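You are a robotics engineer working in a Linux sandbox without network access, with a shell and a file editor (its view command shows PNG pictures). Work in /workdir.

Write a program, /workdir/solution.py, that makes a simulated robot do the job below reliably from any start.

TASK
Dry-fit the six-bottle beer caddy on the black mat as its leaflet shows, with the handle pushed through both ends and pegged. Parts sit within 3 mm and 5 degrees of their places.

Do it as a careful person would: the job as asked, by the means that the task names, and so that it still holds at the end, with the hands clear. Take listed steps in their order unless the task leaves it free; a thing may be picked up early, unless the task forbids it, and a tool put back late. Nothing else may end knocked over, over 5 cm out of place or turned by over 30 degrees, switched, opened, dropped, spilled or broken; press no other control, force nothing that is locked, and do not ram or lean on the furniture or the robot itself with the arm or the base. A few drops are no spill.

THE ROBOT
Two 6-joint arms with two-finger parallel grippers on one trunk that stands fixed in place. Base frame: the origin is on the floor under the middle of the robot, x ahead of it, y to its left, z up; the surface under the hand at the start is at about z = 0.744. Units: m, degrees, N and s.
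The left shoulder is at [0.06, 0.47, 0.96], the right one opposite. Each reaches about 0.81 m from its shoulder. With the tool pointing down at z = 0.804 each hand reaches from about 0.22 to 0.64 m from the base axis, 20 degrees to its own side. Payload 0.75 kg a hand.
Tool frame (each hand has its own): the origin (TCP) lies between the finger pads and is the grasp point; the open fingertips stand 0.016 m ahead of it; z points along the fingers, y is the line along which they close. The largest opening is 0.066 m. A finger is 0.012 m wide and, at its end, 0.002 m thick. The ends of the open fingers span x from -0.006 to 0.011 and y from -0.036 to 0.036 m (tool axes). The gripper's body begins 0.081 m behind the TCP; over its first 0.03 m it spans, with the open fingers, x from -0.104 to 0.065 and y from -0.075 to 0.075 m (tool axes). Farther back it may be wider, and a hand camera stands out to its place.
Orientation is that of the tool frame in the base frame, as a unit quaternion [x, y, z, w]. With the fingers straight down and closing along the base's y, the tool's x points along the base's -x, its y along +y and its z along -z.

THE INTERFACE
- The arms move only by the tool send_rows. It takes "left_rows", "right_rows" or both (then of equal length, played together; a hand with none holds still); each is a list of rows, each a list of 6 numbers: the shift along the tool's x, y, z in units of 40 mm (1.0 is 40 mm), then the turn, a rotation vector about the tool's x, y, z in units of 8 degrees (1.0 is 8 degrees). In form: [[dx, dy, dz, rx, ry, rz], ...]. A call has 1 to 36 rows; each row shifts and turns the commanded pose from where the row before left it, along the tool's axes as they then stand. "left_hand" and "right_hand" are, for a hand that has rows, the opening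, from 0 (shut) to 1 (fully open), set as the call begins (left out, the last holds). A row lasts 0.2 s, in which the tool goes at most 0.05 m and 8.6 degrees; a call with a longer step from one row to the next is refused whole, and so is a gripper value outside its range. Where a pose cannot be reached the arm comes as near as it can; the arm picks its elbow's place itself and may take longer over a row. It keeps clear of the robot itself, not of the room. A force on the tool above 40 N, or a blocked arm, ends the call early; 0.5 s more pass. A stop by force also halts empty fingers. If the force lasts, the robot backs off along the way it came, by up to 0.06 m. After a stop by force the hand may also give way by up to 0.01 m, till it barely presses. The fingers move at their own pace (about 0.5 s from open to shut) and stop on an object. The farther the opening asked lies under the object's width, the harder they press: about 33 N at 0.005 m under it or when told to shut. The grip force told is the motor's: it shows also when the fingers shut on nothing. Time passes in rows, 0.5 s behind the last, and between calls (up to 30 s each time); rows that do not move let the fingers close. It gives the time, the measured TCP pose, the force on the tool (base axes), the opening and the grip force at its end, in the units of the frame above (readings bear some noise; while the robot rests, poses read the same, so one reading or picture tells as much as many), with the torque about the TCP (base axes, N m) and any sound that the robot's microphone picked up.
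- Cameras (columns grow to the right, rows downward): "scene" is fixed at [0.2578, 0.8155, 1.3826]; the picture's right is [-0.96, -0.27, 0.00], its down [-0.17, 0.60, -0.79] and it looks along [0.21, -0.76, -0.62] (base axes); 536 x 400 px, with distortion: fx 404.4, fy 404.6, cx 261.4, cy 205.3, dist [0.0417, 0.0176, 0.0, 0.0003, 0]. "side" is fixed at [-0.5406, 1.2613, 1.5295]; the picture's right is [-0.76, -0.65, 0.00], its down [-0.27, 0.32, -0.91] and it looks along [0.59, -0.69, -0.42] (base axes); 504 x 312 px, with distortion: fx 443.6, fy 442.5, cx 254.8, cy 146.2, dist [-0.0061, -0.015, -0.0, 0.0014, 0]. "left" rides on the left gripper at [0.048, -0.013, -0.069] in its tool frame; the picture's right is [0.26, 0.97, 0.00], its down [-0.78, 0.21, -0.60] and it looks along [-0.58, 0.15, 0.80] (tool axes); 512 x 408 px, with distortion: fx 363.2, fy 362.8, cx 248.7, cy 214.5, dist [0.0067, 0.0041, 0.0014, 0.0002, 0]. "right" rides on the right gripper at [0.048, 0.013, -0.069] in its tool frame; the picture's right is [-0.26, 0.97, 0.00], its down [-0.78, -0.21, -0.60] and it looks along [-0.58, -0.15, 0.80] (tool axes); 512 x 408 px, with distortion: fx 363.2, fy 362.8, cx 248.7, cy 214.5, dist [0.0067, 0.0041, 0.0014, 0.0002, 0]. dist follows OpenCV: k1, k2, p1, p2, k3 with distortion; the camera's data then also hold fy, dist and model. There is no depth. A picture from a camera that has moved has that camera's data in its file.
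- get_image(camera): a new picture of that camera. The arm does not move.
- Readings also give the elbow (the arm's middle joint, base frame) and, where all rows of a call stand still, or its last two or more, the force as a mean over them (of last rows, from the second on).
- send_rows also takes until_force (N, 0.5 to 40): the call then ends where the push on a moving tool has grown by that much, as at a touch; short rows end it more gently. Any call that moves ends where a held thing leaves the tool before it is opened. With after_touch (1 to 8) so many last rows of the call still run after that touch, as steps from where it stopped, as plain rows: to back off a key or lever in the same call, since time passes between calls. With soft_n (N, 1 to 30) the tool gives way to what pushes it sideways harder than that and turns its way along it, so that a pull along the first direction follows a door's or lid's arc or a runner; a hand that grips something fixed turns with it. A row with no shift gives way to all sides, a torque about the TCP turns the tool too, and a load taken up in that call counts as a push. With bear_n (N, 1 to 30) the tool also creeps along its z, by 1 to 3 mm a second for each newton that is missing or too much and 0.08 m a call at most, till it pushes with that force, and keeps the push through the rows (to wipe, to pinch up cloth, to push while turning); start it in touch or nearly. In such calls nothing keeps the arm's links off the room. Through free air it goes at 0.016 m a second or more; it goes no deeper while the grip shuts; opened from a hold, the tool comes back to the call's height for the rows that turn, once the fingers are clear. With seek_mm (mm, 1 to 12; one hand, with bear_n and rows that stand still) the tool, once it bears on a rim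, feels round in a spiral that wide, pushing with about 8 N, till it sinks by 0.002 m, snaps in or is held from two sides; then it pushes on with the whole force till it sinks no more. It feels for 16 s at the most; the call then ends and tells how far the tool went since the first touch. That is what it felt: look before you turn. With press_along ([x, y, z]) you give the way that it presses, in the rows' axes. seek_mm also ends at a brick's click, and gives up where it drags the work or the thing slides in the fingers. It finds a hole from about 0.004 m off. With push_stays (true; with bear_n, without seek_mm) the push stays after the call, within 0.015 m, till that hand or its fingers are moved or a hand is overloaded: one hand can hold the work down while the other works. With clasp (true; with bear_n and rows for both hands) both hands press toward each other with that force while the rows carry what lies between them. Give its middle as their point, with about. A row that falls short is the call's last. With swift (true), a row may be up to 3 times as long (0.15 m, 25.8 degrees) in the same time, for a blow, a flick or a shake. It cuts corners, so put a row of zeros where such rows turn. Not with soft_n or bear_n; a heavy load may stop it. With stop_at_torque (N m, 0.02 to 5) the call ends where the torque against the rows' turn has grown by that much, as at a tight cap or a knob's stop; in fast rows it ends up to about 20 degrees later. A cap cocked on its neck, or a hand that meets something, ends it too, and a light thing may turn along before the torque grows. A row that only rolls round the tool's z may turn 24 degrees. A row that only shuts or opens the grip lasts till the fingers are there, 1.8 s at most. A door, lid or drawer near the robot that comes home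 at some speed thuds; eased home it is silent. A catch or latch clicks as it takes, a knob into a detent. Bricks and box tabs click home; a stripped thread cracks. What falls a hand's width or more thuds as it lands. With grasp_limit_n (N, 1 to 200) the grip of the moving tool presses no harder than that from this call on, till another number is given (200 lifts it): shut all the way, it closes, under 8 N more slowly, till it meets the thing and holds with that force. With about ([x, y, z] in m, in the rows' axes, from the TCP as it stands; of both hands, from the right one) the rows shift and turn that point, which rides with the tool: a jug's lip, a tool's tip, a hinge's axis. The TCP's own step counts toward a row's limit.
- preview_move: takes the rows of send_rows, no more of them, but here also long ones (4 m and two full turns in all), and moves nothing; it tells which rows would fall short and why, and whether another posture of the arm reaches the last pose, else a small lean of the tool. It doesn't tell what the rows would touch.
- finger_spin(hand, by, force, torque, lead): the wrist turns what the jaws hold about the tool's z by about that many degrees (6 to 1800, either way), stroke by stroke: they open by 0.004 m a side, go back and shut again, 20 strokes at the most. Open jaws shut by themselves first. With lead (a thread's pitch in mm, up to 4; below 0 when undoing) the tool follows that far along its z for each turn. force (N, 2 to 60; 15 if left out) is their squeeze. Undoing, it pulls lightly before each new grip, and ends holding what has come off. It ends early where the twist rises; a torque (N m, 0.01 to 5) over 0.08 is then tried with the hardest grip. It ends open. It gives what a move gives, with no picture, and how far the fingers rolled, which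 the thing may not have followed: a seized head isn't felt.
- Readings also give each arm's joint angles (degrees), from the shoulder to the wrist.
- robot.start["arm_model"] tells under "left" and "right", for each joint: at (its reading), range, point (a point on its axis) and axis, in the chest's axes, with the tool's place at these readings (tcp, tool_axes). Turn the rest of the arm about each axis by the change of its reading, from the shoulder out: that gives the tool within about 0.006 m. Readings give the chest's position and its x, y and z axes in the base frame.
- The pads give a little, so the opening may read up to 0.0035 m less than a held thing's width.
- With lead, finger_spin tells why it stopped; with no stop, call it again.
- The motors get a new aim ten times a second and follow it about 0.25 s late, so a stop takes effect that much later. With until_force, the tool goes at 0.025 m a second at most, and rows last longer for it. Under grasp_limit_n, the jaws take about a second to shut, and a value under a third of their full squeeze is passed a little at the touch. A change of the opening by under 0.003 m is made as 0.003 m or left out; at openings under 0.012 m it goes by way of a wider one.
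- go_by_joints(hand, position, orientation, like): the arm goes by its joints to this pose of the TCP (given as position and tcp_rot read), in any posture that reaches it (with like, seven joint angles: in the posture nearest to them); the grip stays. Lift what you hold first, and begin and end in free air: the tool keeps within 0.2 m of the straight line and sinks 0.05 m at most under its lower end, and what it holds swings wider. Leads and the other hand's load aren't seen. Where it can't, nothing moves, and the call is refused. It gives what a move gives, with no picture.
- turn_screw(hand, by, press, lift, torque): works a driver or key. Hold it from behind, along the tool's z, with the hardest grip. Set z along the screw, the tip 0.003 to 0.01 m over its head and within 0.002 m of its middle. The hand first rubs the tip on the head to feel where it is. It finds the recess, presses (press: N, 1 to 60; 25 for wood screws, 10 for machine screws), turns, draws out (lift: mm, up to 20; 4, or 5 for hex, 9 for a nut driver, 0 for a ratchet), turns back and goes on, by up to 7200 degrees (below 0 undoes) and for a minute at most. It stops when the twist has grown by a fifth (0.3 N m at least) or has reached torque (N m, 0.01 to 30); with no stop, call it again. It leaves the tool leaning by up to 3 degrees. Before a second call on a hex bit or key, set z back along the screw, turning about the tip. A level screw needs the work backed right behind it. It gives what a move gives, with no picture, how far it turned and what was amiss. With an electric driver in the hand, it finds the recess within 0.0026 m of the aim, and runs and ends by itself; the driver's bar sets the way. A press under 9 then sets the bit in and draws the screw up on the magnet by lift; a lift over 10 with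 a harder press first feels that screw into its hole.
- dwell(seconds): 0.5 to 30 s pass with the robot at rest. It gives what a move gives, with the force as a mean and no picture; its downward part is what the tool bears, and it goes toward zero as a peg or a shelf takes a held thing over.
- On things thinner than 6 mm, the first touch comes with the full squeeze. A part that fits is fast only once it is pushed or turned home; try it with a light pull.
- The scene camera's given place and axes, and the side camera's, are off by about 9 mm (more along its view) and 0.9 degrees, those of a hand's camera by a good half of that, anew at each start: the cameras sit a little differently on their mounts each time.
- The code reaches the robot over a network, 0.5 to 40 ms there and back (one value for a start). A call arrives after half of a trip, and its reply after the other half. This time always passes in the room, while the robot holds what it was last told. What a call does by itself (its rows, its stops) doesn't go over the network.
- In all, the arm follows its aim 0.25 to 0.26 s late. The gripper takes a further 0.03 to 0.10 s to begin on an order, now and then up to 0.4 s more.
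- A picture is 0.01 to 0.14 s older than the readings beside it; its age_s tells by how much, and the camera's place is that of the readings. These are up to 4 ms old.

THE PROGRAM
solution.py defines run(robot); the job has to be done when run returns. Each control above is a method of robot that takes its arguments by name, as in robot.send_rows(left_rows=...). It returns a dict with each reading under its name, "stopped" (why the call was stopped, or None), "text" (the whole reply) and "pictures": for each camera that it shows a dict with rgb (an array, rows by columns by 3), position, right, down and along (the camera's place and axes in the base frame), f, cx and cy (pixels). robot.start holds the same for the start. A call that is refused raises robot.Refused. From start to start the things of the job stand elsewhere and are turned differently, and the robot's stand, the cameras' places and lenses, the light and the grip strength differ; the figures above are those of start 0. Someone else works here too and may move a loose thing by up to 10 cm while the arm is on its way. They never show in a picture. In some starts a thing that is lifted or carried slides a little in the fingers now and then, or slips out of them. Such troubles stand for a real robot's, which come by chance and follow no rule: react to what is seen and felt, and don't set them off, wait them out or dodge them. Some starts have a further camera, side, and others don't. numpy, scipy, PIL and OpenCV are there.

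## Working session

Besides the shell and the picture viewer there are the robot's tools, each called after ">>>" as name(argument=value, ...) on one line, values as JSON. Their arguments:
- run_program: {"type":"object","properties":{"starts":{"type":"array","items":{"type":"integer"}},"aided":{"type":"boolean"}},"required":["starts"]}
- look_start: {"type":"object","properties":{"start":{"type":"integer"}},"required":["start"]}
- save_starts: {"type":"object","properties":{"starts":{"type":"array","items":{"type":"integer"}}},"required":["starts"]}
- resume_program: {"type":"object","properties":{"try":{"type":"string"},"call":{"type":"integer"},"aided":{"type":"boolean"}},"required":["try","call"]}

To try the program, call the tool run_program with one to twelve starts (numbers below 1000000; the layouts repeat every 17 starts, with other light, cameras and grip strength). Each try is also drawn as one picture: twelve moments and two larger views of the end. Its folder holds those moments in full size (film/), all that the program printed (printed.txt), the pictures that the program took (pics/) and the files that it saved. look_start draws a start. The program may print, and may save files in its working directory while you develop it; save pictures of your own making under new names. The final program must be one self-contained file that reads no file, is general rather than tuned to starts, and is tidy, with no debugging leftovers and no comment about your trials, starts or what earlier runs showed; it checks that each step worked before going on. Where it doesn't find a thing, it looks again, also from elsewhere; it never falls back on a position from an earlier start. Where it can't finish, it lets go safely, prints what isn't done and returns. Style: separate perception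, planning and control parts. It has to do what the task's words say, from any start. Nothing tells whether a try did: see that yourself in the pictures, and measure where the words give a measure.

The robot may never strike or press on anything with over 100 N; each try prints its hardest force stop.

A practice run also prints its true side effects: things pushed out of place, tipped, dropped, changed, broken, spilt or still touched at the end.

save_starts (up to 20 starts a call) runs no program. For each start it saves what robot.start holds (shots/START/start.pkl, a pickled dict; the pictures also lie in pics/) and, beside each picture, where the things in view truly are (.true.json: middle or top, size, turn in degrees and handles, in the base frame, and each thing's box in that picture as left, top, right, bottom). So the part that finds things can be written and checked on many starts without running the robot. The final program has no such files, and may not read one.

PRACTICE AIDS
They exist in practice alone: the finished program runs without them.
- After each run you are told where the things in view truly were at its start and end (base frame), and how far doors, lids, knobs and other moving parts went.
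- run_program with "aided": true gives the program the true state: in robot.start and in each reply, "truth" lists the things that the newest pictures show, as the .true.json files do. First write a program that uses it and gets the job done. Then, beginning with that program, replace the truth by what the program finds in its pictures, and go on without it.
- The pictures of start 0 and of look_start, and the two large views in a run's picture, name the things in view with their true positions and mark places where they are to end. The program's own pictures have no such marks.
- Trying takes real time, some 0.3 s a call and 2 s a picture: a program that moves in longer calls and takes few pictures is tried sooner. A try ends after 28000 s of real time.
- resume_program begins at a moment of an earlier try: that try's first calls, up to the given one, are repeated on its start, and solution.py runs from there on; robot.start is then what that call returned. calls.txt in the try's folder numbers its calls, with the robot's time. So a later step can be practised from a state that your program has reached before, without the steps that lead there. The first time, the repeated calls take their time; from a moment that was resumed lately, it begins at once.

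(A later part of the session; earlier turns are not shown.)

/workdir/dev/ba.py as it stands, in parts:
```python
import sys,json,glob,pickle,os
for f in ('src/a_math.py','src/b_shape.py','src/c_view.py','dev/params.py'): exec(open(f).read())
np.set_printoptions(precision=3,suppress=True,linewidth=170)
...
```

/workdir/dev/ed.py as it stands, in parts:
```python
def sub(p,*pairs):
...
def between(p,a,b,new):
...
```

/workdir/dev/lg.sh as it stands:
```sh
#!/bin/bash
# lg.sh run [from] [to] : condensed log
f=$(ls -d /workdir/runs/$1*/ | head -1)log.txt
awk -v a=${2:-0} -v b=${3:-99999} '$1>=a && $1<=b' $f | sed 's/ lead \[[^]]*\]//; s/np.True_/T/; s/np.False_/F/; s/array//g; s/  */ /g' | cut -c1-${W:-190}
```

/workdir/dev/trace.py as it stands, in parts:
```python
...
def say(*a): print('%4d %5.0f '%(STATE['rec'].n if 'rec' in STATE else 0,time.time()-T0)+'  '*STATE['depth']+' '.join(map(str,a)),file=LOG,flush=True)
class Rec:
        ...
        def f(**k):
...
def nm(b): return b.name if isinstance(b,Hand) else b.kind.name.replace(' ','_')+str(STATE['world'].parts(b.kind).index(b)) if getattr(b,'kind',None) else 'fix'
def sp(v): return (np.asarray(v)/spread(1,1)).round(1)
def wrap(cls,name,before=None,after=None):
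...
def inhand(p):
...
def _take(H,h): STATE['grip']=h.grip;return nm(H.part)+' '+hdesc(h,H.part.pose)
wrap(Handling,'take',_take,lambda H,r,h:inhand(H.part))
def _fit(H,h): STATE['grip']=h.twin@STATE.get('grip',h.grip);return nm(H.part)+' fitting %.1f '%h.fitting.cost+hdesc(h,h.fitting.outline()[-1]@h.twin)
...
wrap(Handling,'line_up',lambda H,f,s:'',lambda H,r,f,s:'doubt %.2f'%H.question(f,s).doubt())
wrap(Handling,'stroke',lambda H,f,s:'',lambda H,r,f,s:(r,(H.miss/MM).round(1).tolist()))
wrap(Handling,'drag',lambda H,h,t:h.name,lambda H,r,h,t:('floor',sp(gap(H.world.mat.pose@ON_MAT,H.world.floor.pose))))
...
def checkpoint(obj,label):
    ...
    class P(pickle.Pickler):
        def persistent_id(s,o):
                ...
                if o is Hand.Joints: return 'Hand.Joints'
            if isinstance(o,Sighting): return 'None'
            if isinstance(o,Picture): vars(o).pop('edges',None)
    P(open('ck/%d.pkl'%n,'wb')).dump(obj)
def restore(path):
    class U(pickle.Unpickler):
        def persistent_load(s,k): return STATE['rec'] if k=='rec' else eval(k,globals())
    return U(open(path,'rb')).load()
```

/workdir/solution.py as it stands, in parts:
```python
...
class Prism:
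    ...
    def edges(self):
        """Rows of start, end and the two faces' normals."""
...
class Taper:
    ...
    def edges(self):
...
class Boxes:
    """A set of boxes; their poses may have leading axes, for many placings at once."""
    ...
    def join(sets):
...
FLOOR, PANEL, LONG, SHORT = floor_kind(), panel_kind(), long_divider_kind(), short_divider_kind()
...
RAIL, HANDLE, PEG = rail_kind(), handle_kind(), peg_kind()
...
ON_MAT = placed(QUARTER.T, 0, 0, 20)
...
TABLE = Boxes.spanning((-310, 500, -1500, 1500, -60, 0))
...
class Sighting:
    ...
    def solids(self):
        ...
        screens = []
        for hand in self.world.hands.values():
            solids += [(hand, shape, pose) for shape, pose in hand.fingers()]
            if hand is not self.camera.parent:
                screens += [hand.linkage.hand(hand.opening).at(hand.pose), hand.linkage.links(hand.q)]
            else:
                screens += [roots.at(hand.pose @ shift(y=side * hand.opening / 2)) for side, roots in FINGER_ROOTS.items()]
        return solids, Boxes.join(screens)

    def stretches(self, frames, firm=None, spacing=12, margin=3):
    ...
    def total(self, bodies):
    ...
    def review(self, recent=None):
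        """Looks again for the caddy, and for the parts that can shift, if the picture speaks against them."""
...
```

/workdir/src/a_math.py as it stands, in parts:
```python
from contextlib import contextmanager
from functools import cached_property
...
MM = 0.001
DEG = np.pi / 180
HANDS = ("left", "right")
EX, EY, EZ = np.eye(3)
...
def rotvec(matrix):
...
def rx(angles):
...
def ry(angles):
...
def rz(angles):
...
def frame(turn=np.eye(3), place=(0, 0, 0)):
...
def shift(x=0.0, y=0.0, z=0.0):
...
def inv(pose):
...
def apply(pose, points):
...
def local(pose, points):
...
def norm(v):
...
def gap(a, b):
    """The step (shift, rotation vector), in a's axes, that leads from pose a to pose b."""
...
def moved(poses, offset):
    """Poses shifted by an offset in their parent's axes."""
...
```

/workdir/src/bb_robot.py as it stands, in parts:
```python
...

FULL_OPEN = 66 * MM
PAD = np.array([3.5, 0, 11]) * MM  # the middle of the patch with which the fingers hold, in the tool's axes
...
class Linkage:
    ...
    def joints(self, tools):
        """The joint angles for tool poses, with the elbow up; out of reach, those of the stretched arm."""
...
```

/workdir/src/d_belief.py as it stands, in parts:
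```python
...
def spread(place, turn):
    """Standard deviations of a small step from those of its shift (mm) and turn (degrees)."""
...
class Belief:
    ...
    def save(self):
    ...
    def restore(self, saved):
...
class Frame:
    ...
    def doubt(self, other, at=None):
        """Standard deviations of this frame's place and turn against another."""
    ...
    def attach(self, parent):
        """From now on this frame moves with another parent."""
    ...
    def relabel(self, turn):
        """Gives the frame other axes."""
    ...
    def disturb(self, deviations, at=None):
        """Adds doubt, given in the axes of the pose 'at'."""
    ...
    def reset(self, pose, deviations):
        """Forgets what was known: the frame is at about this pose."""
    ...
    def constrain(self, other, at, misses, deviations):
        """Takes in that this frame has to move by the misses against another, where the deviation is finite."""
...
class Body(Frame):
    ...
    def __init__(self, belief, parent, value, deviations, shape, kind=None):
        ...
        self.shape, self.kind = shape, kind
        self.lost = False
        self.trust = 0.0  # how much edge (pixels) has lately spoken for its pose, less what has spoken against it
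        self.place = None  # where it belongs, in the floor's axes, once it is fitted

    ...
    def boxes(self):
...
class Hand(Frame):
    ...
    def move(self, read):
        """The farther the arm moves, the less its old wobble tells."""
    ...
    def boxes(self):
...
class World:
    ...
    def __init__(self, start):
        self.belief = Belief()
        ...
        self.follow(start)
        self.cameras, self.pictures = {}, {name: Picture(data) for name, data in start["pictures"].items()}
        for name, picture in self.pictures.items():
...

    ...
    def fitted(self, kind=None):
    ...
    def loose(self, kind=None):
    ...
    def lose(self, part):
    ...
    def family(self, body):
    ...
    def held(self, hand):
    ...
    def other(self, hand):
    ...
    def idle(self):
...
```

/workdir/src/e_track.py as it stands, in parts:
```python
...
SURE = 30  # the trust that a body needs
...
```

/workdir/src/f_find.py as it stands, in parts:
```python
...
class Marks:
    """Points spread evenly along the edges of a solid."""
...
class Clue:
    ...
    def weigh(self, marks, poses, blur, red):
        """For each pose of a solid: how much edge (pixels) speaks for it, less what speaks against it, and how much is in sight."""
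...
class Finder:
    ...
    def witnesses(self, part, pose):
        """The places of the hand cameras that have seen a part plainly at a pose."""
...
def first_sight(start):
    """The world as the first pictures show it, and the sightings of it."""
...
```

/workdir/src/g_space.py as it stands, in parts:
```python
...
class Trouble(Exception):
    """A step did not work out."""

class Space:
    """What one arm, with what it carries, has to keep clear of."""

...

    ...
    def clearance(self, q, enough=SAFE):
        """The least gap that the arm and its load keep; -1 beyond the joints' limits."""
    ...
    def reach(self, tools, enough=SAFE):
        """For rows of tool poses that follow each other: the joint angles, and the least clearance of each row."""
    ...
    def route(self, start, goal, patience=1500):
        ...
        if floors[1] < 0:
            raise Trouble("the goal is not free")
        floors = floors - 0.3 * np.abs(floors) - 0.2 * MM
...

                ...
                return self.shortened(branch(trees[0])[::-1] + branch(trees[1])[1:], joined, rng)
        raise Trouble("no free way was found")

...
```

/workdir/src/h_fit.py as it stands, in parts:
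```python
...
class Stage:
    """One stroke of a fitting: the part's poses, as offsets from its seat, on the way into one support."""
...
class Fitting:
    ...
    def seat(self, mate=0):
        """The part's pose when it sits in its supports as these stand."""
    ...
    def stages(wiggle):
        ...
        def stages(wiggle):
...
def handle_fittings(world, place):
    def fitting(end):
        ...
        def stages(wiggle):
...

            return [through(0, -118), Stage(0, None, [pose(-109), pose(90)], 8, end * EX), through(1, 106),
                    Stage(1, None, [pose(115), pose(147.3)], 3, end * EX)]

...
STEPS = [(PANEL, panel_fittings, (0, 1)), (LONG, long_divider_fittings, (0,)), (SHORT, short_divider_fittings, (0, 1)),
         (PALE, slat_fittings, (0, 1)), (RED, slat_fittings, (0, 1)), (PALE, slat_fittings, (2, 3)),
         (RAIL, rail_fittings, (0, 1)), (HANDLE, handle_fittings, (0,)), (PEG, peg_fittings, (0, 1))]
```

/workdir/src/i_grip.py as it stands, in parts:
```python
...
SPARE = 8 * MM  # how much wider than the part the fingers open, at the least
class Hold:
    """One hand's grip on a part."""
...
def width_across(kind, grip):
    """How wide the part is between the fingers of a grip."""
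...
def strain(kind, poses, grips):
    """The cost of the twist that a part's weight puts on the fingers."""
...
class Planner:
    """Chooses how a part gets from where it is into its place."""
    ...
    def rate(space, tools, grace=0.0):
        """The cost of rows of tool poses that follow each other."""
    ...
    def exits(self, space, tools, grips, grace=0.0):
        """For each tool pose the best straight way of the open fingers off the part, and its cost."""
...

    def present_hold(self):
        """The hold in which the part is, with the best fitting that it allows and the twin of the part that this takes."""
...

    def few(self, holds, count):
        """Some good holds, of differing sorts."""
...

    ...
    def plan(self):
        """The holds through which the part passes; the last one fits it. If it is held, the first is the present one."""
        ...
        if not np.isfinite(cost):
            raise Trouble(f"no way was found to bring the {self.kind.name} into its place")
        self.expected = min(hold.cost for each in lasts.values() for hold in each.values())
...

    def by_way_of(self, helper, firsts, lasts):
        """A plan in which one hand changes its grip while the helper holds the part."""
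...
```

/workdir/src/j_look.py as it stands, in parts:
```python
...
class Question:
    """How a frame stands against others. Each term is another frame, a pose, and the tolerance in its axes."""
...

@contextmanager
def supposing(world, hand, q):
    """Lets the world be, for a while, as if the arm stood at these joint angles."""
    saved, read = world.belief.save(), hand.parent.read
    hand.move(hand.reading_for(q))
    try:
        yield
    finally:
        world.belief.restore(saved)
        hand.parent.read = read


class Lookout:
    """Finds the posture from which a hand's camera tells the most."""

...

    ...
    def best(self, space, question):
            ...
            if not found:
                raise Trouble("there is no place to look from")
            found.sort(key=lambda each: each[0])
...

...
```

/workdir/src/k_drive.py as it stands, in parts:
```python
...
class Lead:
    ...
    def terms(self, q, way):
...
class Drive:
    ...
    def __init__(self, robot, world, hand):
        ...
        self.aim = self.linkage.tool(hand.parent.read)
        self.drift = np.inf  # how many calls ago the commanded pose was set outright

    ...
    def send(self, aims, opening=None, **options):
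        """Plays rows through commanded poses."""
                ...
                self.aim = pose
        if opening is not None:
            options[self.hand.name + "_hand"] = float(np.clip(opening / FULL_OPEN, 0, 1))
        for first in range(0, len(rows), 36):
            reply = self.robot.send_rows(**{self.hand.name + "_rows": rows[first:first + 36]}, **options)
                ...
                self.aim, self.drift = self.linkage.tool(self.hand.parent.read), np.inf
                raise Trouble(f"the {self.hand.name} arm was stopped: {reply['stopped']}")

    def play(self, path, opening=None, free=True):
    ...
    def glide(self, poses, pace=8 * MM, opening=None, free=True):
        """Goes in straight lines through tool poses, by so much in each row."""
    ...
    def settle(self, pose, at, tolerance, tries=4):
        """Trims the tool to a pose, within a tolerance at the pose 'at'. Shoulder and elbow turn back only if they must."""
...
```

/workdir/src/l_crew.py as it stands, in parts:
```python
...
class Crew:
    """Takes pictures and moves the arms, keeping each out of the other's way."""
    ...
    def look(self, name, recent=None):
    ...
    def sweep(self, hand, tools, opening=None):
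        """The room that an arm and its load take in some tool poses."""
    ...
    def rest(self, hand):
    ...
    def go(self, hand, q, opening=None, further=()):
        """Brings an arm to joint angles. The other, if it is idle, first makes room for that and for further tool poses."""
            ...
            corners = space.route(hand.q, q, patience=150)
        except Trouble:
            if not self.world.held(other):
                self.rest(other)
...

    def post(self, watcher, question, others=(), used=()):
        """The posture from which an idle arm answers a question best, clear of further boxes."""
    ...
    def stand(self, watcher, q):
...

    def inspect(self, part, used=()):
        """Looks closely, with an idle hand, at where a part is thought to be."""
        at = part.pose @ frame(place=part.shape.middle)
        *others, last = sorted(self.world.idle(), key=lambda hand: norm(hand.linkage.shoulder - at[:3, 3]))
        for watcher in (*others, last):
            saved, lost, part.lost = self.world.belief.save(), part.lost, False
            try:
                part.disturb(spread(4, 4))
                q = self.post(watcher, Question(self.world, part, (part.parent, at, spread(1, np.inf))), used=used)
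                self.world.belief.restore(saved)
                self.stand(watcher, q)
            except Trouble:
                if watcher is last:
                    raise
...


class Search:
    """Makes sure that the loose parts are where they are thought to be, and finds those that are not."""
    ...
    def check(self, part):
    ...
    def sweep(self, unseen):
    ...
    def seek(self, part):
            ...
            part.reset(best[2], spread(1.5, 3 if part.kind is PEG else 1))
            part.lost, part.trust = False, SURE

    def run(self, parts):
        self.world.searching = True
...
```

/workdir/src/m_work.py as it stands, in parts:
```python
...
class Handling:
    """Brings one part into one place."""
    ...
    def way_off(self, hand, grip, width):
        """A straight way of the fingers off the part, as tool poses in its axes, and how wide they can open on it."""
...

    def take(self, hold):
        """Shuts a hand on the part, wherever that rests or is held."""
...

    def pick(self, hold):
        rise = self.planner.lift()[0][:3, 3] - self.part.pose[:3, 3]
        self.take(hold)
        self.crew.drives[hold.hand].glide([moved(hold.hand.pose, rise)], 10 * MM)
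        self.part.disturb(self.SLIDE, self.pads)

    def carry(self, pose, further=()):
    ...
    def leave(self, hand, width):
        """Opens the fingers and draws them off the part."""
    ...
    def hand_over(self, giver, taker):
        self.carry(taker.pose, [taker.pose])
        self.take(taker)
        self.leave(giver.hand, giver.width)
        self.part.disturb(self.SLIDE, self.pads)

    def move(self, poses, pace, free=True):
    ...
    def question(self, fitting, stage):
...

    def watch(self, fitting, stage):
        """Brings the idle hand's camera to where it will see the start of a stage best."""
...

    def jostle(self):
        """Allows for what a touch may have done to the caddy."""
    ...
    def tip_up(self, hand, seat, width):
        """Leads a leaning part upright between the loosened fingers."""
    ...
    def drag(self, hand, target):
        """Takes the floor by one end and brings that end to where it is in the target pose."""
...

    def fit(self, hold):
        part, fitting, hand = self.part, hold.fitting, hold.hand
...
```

```bash
cd /workdir; python3 - <<'E'
exec(open('/workdir/dev/ed.py').read())
between('src/l_crew.py','    def inspect(self, part, used=()):','class Search:','''    def inspect(self, part, used=()):
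        """Looks closely, with an idle hand, at where a part is thought to be."""
        at = part.pose @ frame(place=part.shape.middle)
        for watcher in sorted(self.world.idle(), key=lambda hand: norm(hand.linkage.shoulder - at[:3, 3])):
            with suppress(NoWay):
                with doubting(self.world, part):
                    q = self.post(watcher, Question(self.world, part, (part.parent, at, spread(1, np.inf))), used=used)
                self.stand(watcher, q)
                return self.look(watcher.name, part)
        raise NoWay(f"the {part.kind.name} cannot be looked at")


''')
sub('src/a_math.py','import contextmanager','import contextmanager, suppress')
sub('src/j_look.py','''class Lookout:''','''@contextmanager
def doubting(world, part):
    """Lets the world be, for a while, as if a part were only roughly known."""
    saved, lost, part.lost = world.belief.save(), part.lost, False
    part.disturb(spread(4, 4))
    try:
        yield
    finally:
        world.belief.restore(saved)
        part.lost = lost


class Lookout:''','raise Trouble("there is no place','raise NoWay("there is no place')
sub('src/g_space.py','''class Space:''','''class NoWay(Trouble):
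    """No plan was found, and nothing has moved."""


class Space:''','raise Trouble("the goal','raise NoWay("the goal','raise Trouble("no free way','raise NoWay("no free way')
sub('src/i_grip.py','raise Trouble(f"no way','raise NoWay(f"no way')
sub('src/l_crew.py','''        except Trouble:
            if not self.world.held(other):''','''        except NoWay:
            if not self.world.held(other):''')
sub('src/k_drive.py','''                raise Trouble(f"the {self.hand.name} arm was stopped: {reply['stopped']}")
''','''            for hand in self.world.hands.values():
                part = self.world.held(hand)
                if part and hand.opening < EMPTY:
                    self.world.lose(part)
                    raise Trouble(f"the {part.kind.name} slipped out of the {hand.name} hand")
            if reply["stopped"]:
                raise Trouble(f"the {self.hand.name} arm was stopped: {reply['stopped']}")
''','''        if opening is not None:
            options''','''        if opening is not None:
            self.shut = opening == 0
            options''','''        self.drift = np.inf  # how''','''        self.shut = False
        self.drift = np.inf  # how''')
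sub('src/bb_robot.py','FULL_OPEN = 66 * MM','FULL_OPEN, EMPTY = 66 * MM, 1.2 * MM')
sub('src/h_fit.py','Stage(1, None, [pose(115), pose(147.3)], 3, end * EX)','Stage(1, None, [pose(115), pose(147.3)], 0.9, end * EX)')
sub('src/i_grip.py','''    def by_way_of(self''','''    def resting_place(self):
        """A pose in which the hand can set the part down flat, clear of everything else."""
        hand, shape, count = self.part.parent, self.kind.shape, 4000
        sides = np.array([rx(k * 90 * DEG) for k in range(4)] + [ry(90 * DEG), ry(-90 * DEG)])
        heights = -np.min(sides[:, 2] @ shape.edges[:, 0].T, 1)
        tall = np.abs(sides[:, 2]) @ (shape.high - shape.low)
        side = self.rng.choice(np.flatnonzero(tall < 2.5 * tall.min()), count)
        places = np.c_[self.rng.uniform([-0.27, -0.4], [0.1, 0.5], (count, 2)), heights[side] + self.rng.choice([1, 5, 13, 23], count) * MM]
        poses = self.world.bench.pose @ frame(rz(self.rng.integers(8, size=count) * 45 * DEG) @ sides[side], places)
        space = Space(self.world, hand, hand.opening + SPARE, (self.part, self.part.value))
        lines = np.array([moved(poses, up * EZ) for up in (0.06, 0.03, 0)]).swapaxes(0, 1) @ inv(self.part.value)
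        good = np.flatnonzero(space.reach(lines, MM)[1] > 0)
        if not len(good):
            raise NoWay(f"there is no room to put the {self.kind.name} down")
        return poses[good[np.argmin(places[good, 2] - heights[side[good]] + 0.02 * norm(poses[good, :3, 3] - self.part.pose[:3, 3]))]]

    def by_way_of(self''')
between('src/m_work.py','    def take(self, hold):','    def pick(self','''    def approach(self, hold):
        """Brings the open hand before the part and looks. Gives the way in, or None if the part is not where that led."""
        part, hand = self.part, hold.hand
        line, opening = self.way_off(hand, hold.grip, hold.width)
        aim = part.pose @ hold.grip
        q = hand.linkage.joints(part.pose @ line[-1])
        wide = self.crew.space(hand, FULL_OPEN, []).clearance(q) > 15 * MM
        self.crew.go(hand, q, FULL_OPEN if wide else opening, np.array([aim, part.pose @ line[1]]))
        part.trust = SURE / 2
        self.look(hand)
        if part.trust < SURE / 2:
            raise Trouble(f"the {part.kind.name} is not where it was")
        space = self.planner.space(hand, hold.width)
        free = space.reach(part.pose @ np.array([hold.grip, *line]), MM)[1] > -2 * Planner.GRACE
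        return (line, opening) if free and norm(gap(aim, part.pose @ hold.grip) / spread(20, 15)) < 1 else None

    def take(self, hold):
        """Shuts a hand on the part, wherever that rests or is held. Tells whether the plan still held."""
        part, hand, drive = self.part, hold.hand, self.crew.drives[hold.hand]
        way = self.approach(hold)
        if way is None:
            return False
        line, opening = way
        tools = part.pose @ line
        try:
            drive.glide(tools[-2::-1], 12 * MM, opening)
            at = part.pose @ hold.grip @ frame(place=PAD)
            if Question(self.world, part, (hand, at, spread(1.0, 1.5))).doubt() > 1:
                self.look(hand)
            drive.glide([part.pose @ hold.grip], 5 * MM)
            drive.settle(part.pose @ hold.grip, at, spread((1.5, 1, 1), 1.5), 2)
            drive.grip(0)
            if not max(hold.width - 4.5 * MM, EMPTY) < hand.opening < hold.width + 2.5 * MM:
                raise Trouble(f"the fingers missed the {part.kind.name}")
        except Trouble:
            part.trust = 0
            drive.grip(opening)
            drive.glide(tools[1:], 12 * MM)
            raise
        part.attach(hand)
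        part.disturb(spread((0.5, 4, 0.5), (3, 0.7, 3)), self.pads)
        misses = gap(np.eye(4), inv(self.pads) @ hand.pose @ inv(hold.grip) @ inv(part.pose) @ self.pads)
        part.constrain(hand, self.pads, misses, spread((np.inf, 0.4, np.inf), (1, np.inf, 1)))
        return True

''')
sub('src/m_work.py','''        self.take(hold)
        self.crew.drives[hold.hand].glide([moved(hold.hand.pose, rise)], 10 * MM)
        self.part.disturb(self.SLIDE, self.pads)
''','''        if self.take(hold):
            self.crew.drives[hold.hand].glide([moved(hold.hand.pose, rise)], 10 * MM)
            self.part.disturb(self.SLIDE, self.pads)
''','''        self.take(taker)
        self.leave(giver.hand, giver.width)
        self.part.disturb(self.SLIDE, self.pads)
''','''        if self.take(taker):
            self.leave(giver.hand, giver.width)
            self.part.disturb(self.SLIDE, self.pads)

    def put_down(self):
        hand, pose = self.part.parent, self.planner.resting_place()
        self.carry(moved(pose, 0.06 * EZ))
        self.move([moved(pose, -2 * MM * EZ)], 5 * MM, free=False)
        self.part.attach(self.world.bench)
        self.part.trust = 0
        self.leave(hand, hand.opening)
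''','''        self.take(hold)
        along =''','''        if not self.take(hold):
            return
        along =''')
between('src/m_work.py','    def watch(self, fitting, stage):','    def jostle(self):','''    def watch(self, fitting, stage, used):
        """Brings the idle hand's camera to where it will see the start of a stage best."""
        hand = self.part.parent
        start = fitting.seat(stage.mate) @ stage.path[0] @ inv(self.part.value)
        room = self.crew.sweep(hand, np.array([hand.pose, fitting.seat(stage.mate) @ stage.path[-1] @ inv(self.part.value)]))
        with supposing(self.world, hand, hand.linkage.joints(start)):
            q = self.crew.post(self.world.other(hand), self.question(fitting, stage), room, used)
        self.crew.stand(self.world.other(hand), q)

    def sight(self, fitting, stage):
        """Looks, if need be from several sides, until the part and the caddy are both plainly seen."""
        watcher, used = self.world.other(self.part.parent), []
        for _ in range(4):
            self.watch(fitting, stage, used)
            sighting = self.look(watcher)
            seen = [sighting.evidence[self.part], sighting.total(self.world.family(self.world.floor))]
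            if all(evidence.support[0] > 0.3 for evidence in seen):
                return
            used.append(sighting.camera.pose[:3, 3])
        raise Trouble(f"the {self.part.kind.name} or the caddy is not seen where it should be")

    def line_up(self, fitting, stage):
        """Brings the part to the start of a stage, as exactly as that needs."""
        hand = self.part.parent
        self.sight(fitting, stage)
        if not np.isfinite(self.planner.present_cost([fitting], np.eye(4)[None], 3 * Planner.GRACE)[0]):
            raise Trouble(f"the {self.part.kind.name} has shifted too far in the fingers")
        self.move([fitting.seat(stage.mate) @ stage.path[0]], 8 * MM)
        for eye in (self.world.other(hand), hand):
            if self.question(fitting, stage).doubt() > 1:
                self.look(eye)
        at = self.question(fitting, stage).terms[0][1]
        self.crew.drives[hand].settle(fitting.seat(stage.mate) @ stage.path[0] @ inv(self.part.value), at, stage.tolerance * 1.2)

    def shortfall(self, fitting, stage):
        """Looks how far the part has stayed short of the end of a stage."""
        self.part.disturb(self.SLIDE, self.pads)
        self.jostle()
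        self.look(self.world.other(self.part.parent))
        points = np.array([point for _, point in fitting.mates])
        return np.max((points - local(fitting.seat(stage.mate), apply(self.part.pose @ inv(stage.path[-1]), points))) @ stage.way)

    def stroke(self, fitting, stage):
        """Moves the part along a stage's path, and presses on where the joint guides it. Tells whether it got there."""
        guided, drive = stage.tolerance is None, self.crew.drives[self.part.parent]
        self.move(fitting.seat(stage.mate) @ np.array(stage.path[1:]), 6 * MM if guided else 2 * MM, free=False)
        short = self.shortfall(fitting, stage)
        for _ in range(3 * guided):
            if abs(short) > stage.slack:
                push = fitting.seat(stage.mate)[:3, :3] @ stage.way * np.clip(short, -5 * MM, 5 * MM)
                drive.send([moved(drive.aim, push * share) for share in (0.5, 1, 1)])
                short = self.shortfall(fitting, stage)
        return short < max(stage.slack, 2 * MM)

''')
between('src/m_work.py','    def fit(self, hold):',None,'''    def insert(self, fitting):
        for number in range(len(fitting.stages(0))):
            for wiggle in (2, 2.5, 3, 3.5):
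                stage = fitting.stages(wiggle)[number]
                if stage.tolerance is not None:
                    self.line_up(fitting, stage)
                if self.stroke(fitting, stage):
                    break
                self.move([fitting.seat(stage.mate) @ stage.path[0]], 6 * MM, free=False)
                self.jostle()
            else:
                raise Trouble(f"the {self.part.kind.name} does not go in")

    def back_out(self, fitting):
        outline = fitting.outline()
        nearest = np.argmin([norm(gap(pose, self.part.pose) / spread(1, 1)) for pose in outline])
        self.move(outline[max(nearest - 1, 0)::-1], 6 * MM, free=False)
        self.jostle()

    def fit(self, hold):
        part, fitting, hand = self.part, hold.fitting, hold.hand
        part.relabel(inv(hold.twin))
        outline = fitting.outline()
        self.carry(outline[0], outline[1::2])
        try:
            self.insert(fitting)
        except Trouble:
            if not part.lost:
                self.back_out(fitting)
            raise
        part.attach(self.world.floor)
        part.place, part.trust = self.place, 0
        if abs(part.value[2, 1]) > np.sin(5 * DEG):
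            self.tip_up(hand, fitting.seat(), hold.width)
        self.leave(hand, hold.width)
        if part.kind is not HANDLE:
            part.reset(fitting.seat(), spread(0.5, (1.5, 0.3, 0.4)))
        self.jostle()
        self.look(self.world.other(hand))

    def run(self):
        for _ in range(10):
            holds = self.planner.plan()
            if self.part.parent is not holds[0].hand:
                self.pick(holds[0])
            elif len(holds) > 1:
                self.hand_over(*holds)
            else:
                return self.fit(holds[0])
        raise NoWay(f"no good grip was found on the {self.part.kind.name}")
''')
between('src/i_grip.py','    def present_hold(self):','    def few(self','''    def present_cost(self, fittings, twins, grace):
        """The least cost of fitting the part as it is held, and the fitting and the twin of the part that have it."""
        hand, grips = self.part.parent, twins @ inv(self.part.value)
        space, best = self.space(hand, width_across(self.kind, grips[0])), (np.inf, None, None)
        for fitting in fittings:
            poses = fitting.outline()
            costs = (fitting.cost + 0.5 * (fitting.end * grips[:, 0, 3] > 0.01) + strain(self.kind, poses[-1], grips)
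                     + self.rate(space, poses @ grips[:, None], grace) + self.exits(space, poses[-1] @ grips, grips, grace)[1])
            best = min(best, (costs.min(), fitting, twins[np.argmin(costs)]), key=lambda each: each[0])
        return best

    def present_hold(self):
        grip = inv(self.part.value)
        hold = Hold(self.part.parent, grip, width_across(self.kind, grip))
        hold.cost, hold.fitting, hold.twin = self.present_cost(self.fittings, self.kind.twins, self.GRACE)
        return hold

''')
E
cat > src/n_job.py <<'E'


# ---------------------------------------------------------------- control: the whole job

def misfit(world, part, place, point=(0, 0, 0)):
    """How far a point of a part is from its place, the angle by which the part is turned, and the twin that is nearest."""
    errors = inv(world.floor.pose @ place) @ part.pose @ part.kind.twins
    angles = norm(rotvec(errors))
    nearest = np.argmin(angles)
    return norm(apply(errors[nearest], point) - point), angles[nearest], part.kind.twins[nearest]


def first_look(robot):
    """Finds the bench; if the first pictures do not show it, from higher up."""
    start = robot.start
    for _ in range(4):
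        support, world, sightings = first_sight(start)
        if support > 0.42:
            return world, sightings
        rows = [[0, 0, -0.4, 0, 0, 0.5]] * 2 + [[0] * 6]
        start = robot.send_rows(left_rows=rows, right_rows=rows)
        start["pictures"] = {name: robot.get_image(camera=name)["pictures"][name] for name in robot.start["pictures"]}
    raise Trouble("the kit was not found")


class Job:
    """Follows the leaflet, and mends what goes wrong on the way."""

    TRIES = 10
    ASKEW = 3.7 * DEG  # the turn of the floor on the mat that brings the far slots within reach

    def __init__(self, robot):
        self.world, self.sightings = first_look(robot)
        self.crew = Crew(robot, self.world)

    def persist(self, step, *arguments):
        for tries in range(self.TRIES):
            try:
                if tries:
                    self.recover()
                return step(*arguments)
            except (Trouble, self.crew.robot.Refused, np.linalg.LinAlgError) as trouble:
                print("Trouble:", trouble)
        raise Trouble("too many tries have failed")

    def recover(self):
        """Opens the fingers that hold nothing, and looks at the caddy and at what is held."""
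        for hand, drive in self.crew.drives.items():
            if drive.shut and not self.world.held(hand):
                drive.grip(hand.opening + SPARE)
        self.world.floor.disturb(spread((1, 1, 0), (0, 0, 0.5)))
        for hand in self.world.hands.values():
            part = self.world.held(hand)
            if part:
                part.disturb(Handling.SLIDE * 3, hand.pose @ frame(place=PAD))
                self.crew.look(hand.name, part)

    def take_stock(self, parts):
        sightings, self.sightings = self.sightings, []
        Search(self.crew, sightings).run(parts)

    def survey(self):
        for sighting in self.sightings:
            if sighting.name in HANDS:
                sighting.review()
        self.take_stock(self.world.parts())

    def set_floor(self):
        world = self.world
        side = 1 if world.bench.pose[1, 3] > 0.04 else -1
        for _ in range(4):
            self.take_stock([world.floor])
            if world.floor.lost:
                raise Trouble("the floor was not found")
            target = world.mat.pose @ shift(x=-MM) @ frame(rz(side * self.ASKEW)) @ ON_MAT
            if world.floor.pose[:3, 0] @ target[:3, 0] < 0:
                world.floor.relabel(FLOOR.twins[1])
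            ends = np.outer([1, -1], [0.125, 0, 0])
            misses = norm((apply(world.floor.pose, ends) - apply(target, ends))[:, :2])
            if misses.max() < 1.8 * MM:
                return
            for hand, miss in zip(("right", "left"), misses):
                if miss > 1.5 * MM:
                    Handling(self.crew, world.floor, None, []).drag(world.hands[hand], target)

    def adopt(self, part, place):
        """Counts a part as fitted if it sits in a place, and otherwise as loose."""
        distance, angle, twin = misfit(self.world, part, place)
        sits = not part.lost and distance < 2.8 * MM and angle < 10 * DEG
        part.attach(self.world.floor if sits else self.world.bench)
        part.place = place if sits else None
        if sits:
            part.relabel(twin)
        return sits

    def choose(self, kind, place, failed):
        """The part to take next: rather one that is in the way, and not one that has others on it or has failed."""
        def cost(part):
            others = Boxes.join([TABLE, *[each.boxes for each in self.world.loose() if each is not part and not each.lost]])
            buried = part.shape.boxes.at(moved(part.pose, 25 * MM * EZ)).clearance(others, 0) < 0
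            return failed.count(part) + 1.5 * buried + min(misfit(self.world, part, place)[0], 0.15) * 20

        parts = [part for part in self.world.loose(kind) if not part.lost]
        if not parts:
            raise Trouble(f"no {kind.name} was found")
        return min(parts, key=cost)

    def fill(self, kind, fittings, place, failed):
        world = self.world
        part = next((part for part in world.parts(kind) if isinstance(part.parent, Hand) or part.place is place), None)
        if part is None:
            self.take_stock([part for part in world.loose() if not (part.lost and part.sought and part.kind is not kind)])
            if any(self.adopt(part, place) for part in world.loose(kind)):
                return
            part = self.choose(kind, place, failed)
        if part.place is None:
            handling = Handling(self.crew, part, place, fittings(world, place))
            try:
                handling.run()
            except NoWay:
                failed.append(part)
                if failed.count(part) % 3 == 0 and isinstance(part.parent, Hand):
                    handling.put_down()
                raise
        Search(self.crew).check(part)
        if not self.adopt(part, place):
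            raise Trouble(f"the {kind.name} does not sit in its place")

    def inspect(self):
        """Looks at the caddy from both ends."""
        for hand in self.world.idle():
            panel = min(self.world.fitted(PANEL), key=lambda each: norm(each.pose[:3, 3] - hand.linkage.shoulder))
            self.crew.inspect(panel)

    def let_go(self):
        for hand in self.world.hands.values():
            if self.world.held(hand):
                Handling(self.crew, self.world.held(hand), None, []).put_down()
        for hand in self.world.hands.values():
            self.crew.rest(hand)

    def steps(self):
        return [(self.survey,), (self.set_floor,),
                *[(self.fill, kind, fittings, kind.places[k], []) for kind, fittings, numbers in STEPS for k in numbers],
                (self.inspect,)]

    def report(self):
        faults = [f"a {part.kind.name} is not fitted" for part in self.world.parts() if part.place is None]
        for part in self.world.fitted():
            distance, angle, _ = misfit(self.world, part, part.place, part.shape.middle)
            if distance > 3 * MM or angle > 5 * DEG + np.pi / len(part.kind.twins) * (part.kind is PEG):
                faults.append(f"a {part.kind.name} sits {distance / MM:.1f} mm and {angle / DEG:.1f} degrees off")
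        print("Not done: " + "; ".join(faults) if faults else "The caddy is assembled.")

    def run(self):
        try:
            for step in self.steps():
                self.persist(*step)
        except Trouble as trouble:
            print("Giving up:", trouble)
        with suppress(Trouble):
            self.persist(self.let_go)
        self.report()


def run(robot):
    try:
        job = Job(robot)
    except Trouble as trouble:
        print("Nothing is done:", trouble)
    else:
        job.run()
E
python3 - <<'E'
exec(open('/workdir/dev/ed.py').read())
sub('src/d_belief.py','        self.lost = False\n','        self.lost = self.sought = False\n')
sub('src/l_crew.py','''            part.lost, part.trust = False, SURE
''','''            part.lost, part.trust = False, SURE
        part.sought = part.lost
''')
sub('dev/trace.py',"wrap(Handling,'stroke',lambda H,f,s:'',lambda H,r,f,s:(r,(H.miss/MM).round(1).tolist()))",
"""wrap(Handling,'stroke',lambda H,f,s:'',lambda H,r,f,s:r)
wrap(Handling,'shortfall',None,lambda H,r,f,s:'%.1f of %.1f off %s'%(r/MM,s.slack/MM,sp(gap(f.seat(s.mate)@s.path[-1],H.part.pose))))
wrap(Handling,'back_out',lambda H,f:'');wrap(Handling,'put_down',lambda H:'');wrap(Handling,'approach',None,lambda H,r,h:'REPLAN' if r is None else None)
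def onb(T): b=inv(STATE['world'].bench.pose)@T;return '%s x%s z%s'%((b[:3,3]/MM+[552,-2,740]).round(0),b[:3,0].round(2),b[:3,2].round(2))
wrap(Search,'seek',lambda S,p:nm(p),lambda S,r,p:(p.lost,onb(p.pose)))
wrap(Search,'sweep',lambda S,u:'%.0f'%u.odds.sum())
wrap(Crew,'inspect',lambda C,p,*a:nm(p)+' trust %.0f'%p.trust,lambda C,r,p,*a:'trust %.0f'%p.trust)
wrap(Finder,'best',None,lambda F,r,p:'%s score %.0f wit %d %s'%(onb(r[0]),r[1],len(F.witnesses(p,r[0])),[tuple(int(v[0]) for v in c.weigh(Marks(p.shape.edges,p.shape.soft,300),r[0][None],1.5,p.kind.red)) for c in F.clues]))
wrap(Job,'recover',lambda J:'');wrap(Job,'adopt',None,lambda J,r,p,pl:(nm(p),r,'%.1f mm %.1f deg'%(misfit(J.world,p,pl)[0]/MM,misfit(J.world,p,pl)[1]/DEG)) if misfit(J.world,p,pl)[0]<.1 else None)
wrap(Planner,'plan',None,lambda P,r:[(h.hand.name,round(float(h.cost),1)) for h in r])""",
"lambda H,r,h:inhand(H.part))","lambda H,r,h:r and inhand(H.part))",
"if isinstance(o,Sighting): return 'None'","if isinstance(o,Sighting): return 'None'\n            if isinstance(o,np.ndarray) and o.shape==(4,4):\n                for k,v in globals().items():\n                    if isinstance(v,Kind):\n                        for i,p in enumerate(v.places):\n                            if p is o: return '%s.places[%d]'%(k,i)")
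E
cat > dev/ex6.py <<'E'
def run(robot):
    cfg=eval(open('/workdir/dev/cfg').read());R=Rec(robot,cfg.get('call',0))
    try:
        if cfg.get('run'):
            J,first=restore('/workdir/runs/%s/ck/%d.pkl'%(cfg['run'],cfg['call']));J.sightings=[]
        else: J,first=Job(R),0
        STATE['world']=J.world;steps=J.steps();persist=Job.persist
        def traced(J,*step):
            k=next((k for k,s in enumerate(steps) if s is not None and len(s)==len(step) and all(a is b or a==b if not isinstance(a,np.ndarray) else a is b for a,b in zip(s[:4],step))),None)
            if k is not None: checkpoint((J,k),'%d %s'%(k,step[1].name if len(step)>1 else step[0].__name__))
            return persist(J,*step)
        Job.persist=traced;Job.steps=lambda J:steps[first:cfg.get('until',99)]
        J.run()
        for p in J.world.fitted(): say('END',nm(p),sp(gap(p.place,p.value) if p.kind is not FLOOR else gap(J.world.mat.pose@ON_MAT,p.pose)),'trust %.0f'%p.trust)
    except Exception: traceback.print_exc()
    print('calls',R.n,'wait %.0f total %.0f'%(R.wait,time.time()-T0))
E
echo "dict(until=2)" > dev/cfg; python3 build.py dev/trace.py dev/ex6.py; python3 -m pyflakes solution.py 2>/dev/null | head
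```

```text
3075 lines
```

>>> run_program(starts=[14,13])

```text
start 14: the program ran to its end; ended at 134 s after 54 calls; force stops 0; side effects: none; picture: runs/017_start14/film.png
truly, at the start (base frame, m): caddy floor middle [0.552, 0.098, 0.751], turned -90.0 degrees; end panel middle [0.505, -0.232, 0.874], turned 0.0 degrees; pale slat middle [0.48, 0.547, 0.748], turned -155.0 degrees; red slat middle [0.419, 0.326, 0.763], turned 0.0 degrees; pale slat middle [0.419, 0.411, 0.763], turned 0.0 degrees; top rail middle [0.35, 0.098, 0.757], turned -90.0 degrees; short divider middle [0.505, -0.107, 0.781], turned 0.0 degrees; handle peg middle [0.408, 0.254, 0.766], turned -37.0 degrees; end panel middle [0.505, -0.296, 0.874], turned 0.0 degrees; pale slat middle [0.419, 0.452, 0.763], turned 0.0 degrees; red slat middle [0.419, 0.285, 0.763], turned 0.0 degrees; pale slat middle [0.419, 0.369, 0.763], turned 0.0 degrees; top rail middle [0.412, 0.098, 0.757], turned -90.0 degrees; short divider middle [0.505, -0.167, 0.781], turned 0.0 degrees; handle peg middle [0.331, 0.527, 0.766], turned 52.0 degrees; long divider middle [0.335, -0.193, 0.786], turned -90.0 degrees
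truly, at the end (base frame, m): caddy floor middle [0.55, 0.097, 0.751], turned -87.0 degrees; end panel middle [0.505, -0.232, 0.874], turned 0.0 degrees; pale slat middle [0.48, 0.547, 0.748], turned -155.0 degrees; red slat middle [0.419, 0.326, 0.763], turned 0.0 degrees; pale slat middle [0.419, 0.411, 0.763], turned 0.0 degrees; top rail middle [0.35, 0.098, 0.757], turned -90.0 degrees; short divider middle [0.505, -0.108, 0.781], turned 0.0 degrees; handle peg middle [0.408, 0.254, 0.766], turned -37.0 degrees; end panel middle [0.505, -0.296, 0.874], turned 0.0 degrees; pale slat middle [0.419, 0.452, 0.763], turned 0.0 degrees; red slat middle [0.419, 0.285, 0.763], turned 0.0 degrees; pale slat middle [0.419, 0.369, 0.763], turned 0.0 degrees; top rail middle [0.412, 0.098, 0.757], turned -90.0 degrees; short divider middle [0.505, -0.167, 0.781], turned 0.0 degrees; handle peg middle [0.331, 0.527, 0.766], turned 52.0 degrees; long divider middle [0.335, -0.193, 0.786], turned -90.0 degrees
Not done: a end panel is not fitted; a end panel is not fitted; a long divider is not fitted; a short divider is not fitted; a short divider is not fitted; a red slat is not fitted; a red slat is not fitted; a pale slat is not fitted; a pale slat is not fitted; a pale slat is not fitted; a pale slat is not fitted; a top rail is not fitted; a top rail is not fitted; a handle is not fitted; a peg is not fitted; a peg is not fitted
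calls 54 wait 36 total 91

start 13: the program ran to its end; ended at 169 s after 83 calls; force stops 0; side effects: none; picture: runs/017_start13/film.png
truly, at the start (base frame, m): caddy floor middle [0.547, -0.004, 0.751], turned -94.0 degrees; end panel middle [0.505, -0.332, 0.874], turned 0.0 degrees; pale slat middle [0.539, 0.438, 0.748], turned -17.0 degrees; red slat middle [0.417, 0.227, 0.763], turned 0.0 degrees; pale slat middle [0.419, 0.311, 0.763], turned 0.0 degrees; top rail middle [0.35, -0.002, 0.757], turned -90.0 degrees; short divider middle [0.505, -0.207, 0.781], turned 0.0 degrees; handle peg middle [0.58, 0.33, 0.77], turned -52.0 degrees; end panel middle [0.505, -0.396, 0.874], turned 0.0 degrees; pale slat middle [0.419, 0.353, 0.763], turned 0.0 degrees; red slat middle [0.419, 0.185, 0.763], turned 0.0 degrees; pale slat middle [0.419, 0.269, 0.763], turned 0.0 degrees; top rail middle [0.402, 0.003, 0.757], turned -88.0 degrees; short divider middle [0.505, -0.267, 0.781], turned 0.0 degrees; handle peg middle [0.59, 0.212, 0.772], turned -90.0 degrees; long divider middle [0.335, -0.293, 0.786], turned -90.0 degrees
truly, at the end (base frame, m): caddy floor middle [0.551, -0.003, 0.751], turned -94.0 degrees; end panel middle [0.505, -0.332, 0.874], turned 0.0 degrees; pale slat middle [0.539, 0.438, 0.748], turned -17.0 degrees; red slat middle [0.417, 0.227, 0.763], turned 0.0 degrees; pale slat middle [0.419, 0.311, 0.763], turned 0.0 degrees; top rail middle [0.35, -0.002, 0.757], turned -90.0 degrees; short divider middle [0.505, -0.207, 0.781], turned 0.0 degrees; handle peg middle [0.58, 0.33, 0.77], turned -52.0 degrees; end panel middle [0.505, -0.396, 0.874], turned 0.0 degrees; pale slat middle [0.419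, 0.353, 0.763], turned 0.0 degrees; red slat middle [0.419, 0.185, 0.763], turned 0.0 degrees; pale slat middle [0.419, 0.269, 0.763], turned 0.0 degrees; top rail middle [0.402, 0.003, 0.757], turned -88.0 degrees; short divider middle [0.505, -0.267, 0.781], turned 0.0 degrees; handle peg middle [0.59, 0.212, 0.772], turned -90.0 degrees; long divider middle [0.335, -0.293, 0.786], turned -90.0 degrees
Not done: a end panel is not fitted; a end panel is not fitted; a long divider is not fitted; a short divider is not fitted; a short divider is not fitted; a red slat is not fitted; a red slat is not fitted; a pale slat is not fitted; a pale slat is not fitted; a pale slat is not fitted; a pale slat is not fitted; a top rail is not fitted; a top rail is not fitted; a handle is not fitted; a peg is not fitted; a peg is not fitted
calls 83 wait 51 total 101
```

```bash
cd /workdir; ls -l --time-style=full-iso runs/017*/log.txt runs/017*/solution.py; W=230 dev/lg.sh 017_start14 | grep -v "glide\|travel\|best -> \(left\|right\)"
```

```text
-rw-r--r-- 1 agent agent  12158 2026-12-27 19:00:19.863867927 +0000 runs/017_start13/log.txt
-rw-r--r-- 1 agent agent 157123 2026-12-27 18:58:37.629055137 +0000 runs/017_start13/solution.py
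-rw-r--r-- 1 agent agent   9467 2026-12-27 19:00:09.687867441 +0000 runs/017_start14/log.txt
-rw-r--r-- 1 agent agent 157123 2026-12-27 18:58:37.784458459 +0000 runs/017_start14/solution.py
 0 3 CHECKPOINT 0 survey 0
 0 3 regain -> ('handle0', False)
 0 4 regain -> ('pale_slat3', False)
 0 4 regain -> ('red_slat1', True)
 0 4 inspect end_panel0 trust 21
 3 6 look -> right end_panel0 1782/0.56 end_panel1 397/0.62 short_divider0 244/0.87 short_divider1 743/0.66
 3 6 inspect -> trust 90
 3 6 seek pale_slat3
 3 9 best -> [483. 454. 750.] x[-0.9 -0.43 0.03] z[ 0.43 -0.9 0. ] score 180 wit 0 [(14, 242), (21, 337), (0, 0), (119, 515), (0, 0)]
 3 9 inspect pale_slat3 trust 0
 6 11 look -> left red_slat1 433/0.70 pale_slat0 538/0.70 pale_slat1 779/0.76 pale_slat2 932/0.78
 6 11 inspect -> trust 0
 6 15 best -> [478. 450. 750.] x[-0.91 -0.41 0. ] z[-0.41 0.91 -0.04] score 360 wit 0 [(12, 239), (20, 354), (0, 0), (77, 531), (0, 0), (193, 963)]
 6 15 inspect pale_slat3 trust 0
 8 18 look -> left pale_slat0 139/0.48 pale_slat1 870/0.75 pale_slat2 994/0.76
 8 18 inspect -> trust 0
 8 23 best -> [478. 451. 749.] x[ 0.91 0.42 -0. ] z[ 0.42 -0.9 0.09] score 748 wit 1 [(11, 235), (19, 352), (0, 0), (98, 533), (0, 0), (120, 935), (466, 1470)]
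 8 23 inspect pale_slat3 trust 0
 10 25 look -> left pale_slat1 610/0.77 pale_slat2 903/0.70
 10 25 inspect -> trust 0
 10 30 best -> [479. 451. 749.] x[-0.9 -0.43 0.01] z[-0.43 0.9 -0.07] score 1033 wit 2 [(9, 241), (22, 347), (0, 0), (-48, 556), (0, 0), (116, 945), (442, 1348), (438, 1369)]
 10 30 seek -> (False, '[479. 451. 749.] x[-0.9 -0.43 0.01] z[-0.43 0.9 -0.07]')
 10 30 seek peg0
 10 34 best -> [330. 430. 767.] x[-0.48 -0.88 -0.05] z[-0. -0.05 1. ] score 56 wit 0 [(21, 51), (25, 91), (0, 0), (0, 0), (0, 0), (0, 0), (0, 0), (0, 0)]
 10 34 inspect peg0 trust 0
 12 37 regain -> ('handle0', False)
 12 37 look -> left floor0 775/0.61 short_divider0 106/0.45 red_slat0 550/0.63 red_slat1 547/0.70 pale_slat0 575/0.67 pale_slat1 689/0.74 pale_slat2 1155/0.69 pale_slat3 842/0.78 top_rail0 322/0.41 top_rail1 316/0.57 handle0 190/0
 12 37 inspect -> trust 0
 12 41 best -> [330. 429. 766.] x[-0.57 -0.82 0.01] z[0.01 0.01 1. ] score 310 wit 1 [(19, 51), (24, 90), (0, 0), (0, 0), (0, 0), (0, 0), (0, 0), (0, 0), (199, 365)]
 12 41 inspect peg0 trust 0
 14 44 look -> left pale_slat0 456/0.68 pale_slat1 571/0.82 pale_slat2 645/0.71 pale_slat3 162/0.74
 14 44 inspect -> trust 0
 14 48 best -> [330. 428. 765.] x[-0.57 -0.82 0.01] z[0.01 0.01 1. ] score 542 wit 2 [(18, 51), (24, 89), (0, 0), (0, 0), (0, 0), (0, 0), (0, 0), (0, 0), (202, 363), (246, 360)]
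 14 48 seek -> (False, '[330. 428. 765.] x[-0.57 -0.82 0.01] z[0.01 0.01 1. ]')
 14 48 seek peg1
 14 53 best -> [408. 147. 781.] x[ 0.77 0.53 -0.36] z[ 0.3 -0.79 -0.53] score 74 wit 1 [(0, 0), (13, 47), (0, 0), (0, 0), (0, 0), (0, 0), (0, 0), (0, 0), (45, 120), (0, 0)]
 14 53 inspect peg1 trust 0
 16 57 look -> left floor0 2228/0.65 red_slat0 496/0.69 red_slat1 226/0.69 top_rail0 1002/0.60
 16 57 inspect -> trust 0
 16 61 best -> [407. 154. 766.] x[ 0.28 0.96 -0.01] z[0.01 0.01 1. ] score 309 wit 1 [(0, 0), (7, 35), (0, 0), (0, 0), (0, 0), (0, 0), (0, 0), (0, 0), (35, 103), (0, 0), (217, 347)]
 16 61 inspect peg1 trust 0
 19 65 regain -> ('handle0', False)
 19 65 look -> left floor0 1409/0.63 end_panel0 120/0.63 long_divider0 240/0.50 short_divider0 126/0.63 red_slat0 523/0.71 top_rail0 1122/0.60 top_rail1 970/0.61 handle0 250/-0.05!
 19 65 inspect -> trust 0
 19 70 best -> [407. 154. 765.] x[ 0.32 0.95 -0.01] z[0.01 0.01 1. ] score 580 wit 2 [(0, 0), (8, 33), (0, 0), (0, 0), (0, 0), (0, 0), (0, 0), (0, 0), (34, 93), (0, 0), (218, 344), (222, 373)]
 19 70 seek -> (False, '[407. 154. 765.] x[ 0.32 0.95 -0.01] z[0.01 0.01 1. ]')
 19 70 CHECKPOINT 1 set_floor 19
 19 70 drag right
 19 70 take floor0 right c[125. 0. -3.] tilt 38 head 0 q[ 50. 64. 48. -38. 49. 71.] cost 167.0
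 21 72 look -> right floor0 1442/0.68 short_divider0 137/0.70
 23 73 look -> right floor0 1329/0.69
 24 74 settle [ 0.9 -0.9 1. 0. 0. 0.4]
 26 74 settle -> (False, ([ 1.3, -1.1, 0.8, -0. , 0. , 0.6]))
 27 75 grip -> right F [-7. -6. 5.] w 13.6
 27 75 take -> [-0.9 0. -0.4 0. 0.2 -0. ]
 32 77 grip -> right F [-10. -11. 8.] w 27.3
 35 79 look -> right floor0 2958/0.68 red_slat0 123/0.61
 35 79 drag -> ('floor', ([-0.3, 2.2, 0.5, 0. , -0. , 1.7]))
 35 79 drag left
 35 80 take floor0 left c[-125. 0. -3.] tilt 38 head 2 q[ 35. 40. 98. -65. 24. 94.] cost 160.7
 37 81 look -> left floor0 1471/0.75 red_slat0 447/0.70 red_slat1 161/0.71
 39 82 look -> left floor0 1438/0.69 red_slat0 113/0.86
 40 83 settle [ 0.2 0.1 0.2 -0.2 -0.1 -0. ]
 40 83 settle -> (True, ([ 0.2, 0.1, 0.2, -0.2, -0.1, -0. ]))
 41 83 grip -> left F [-9. 6. 6.] w 13.6
 41 83 take -> [-0.2 0. -0.1 0. 0.1 0. ]
 47 86 grip -> left F [-3. 2. 5.] w 21.4
 51 89 look -> left floor0 2844/0.78 top_rail0 907/0.58 top_rail1 457/0.64
 51 89 drag -> ('floor', ([ 0.2, -1.8, 1.3, 0. , 0. , 3.6]))
 54 91 END floor0 [ 0.2 -1.8 1.3 0. 0. 3.6] trust 90
```

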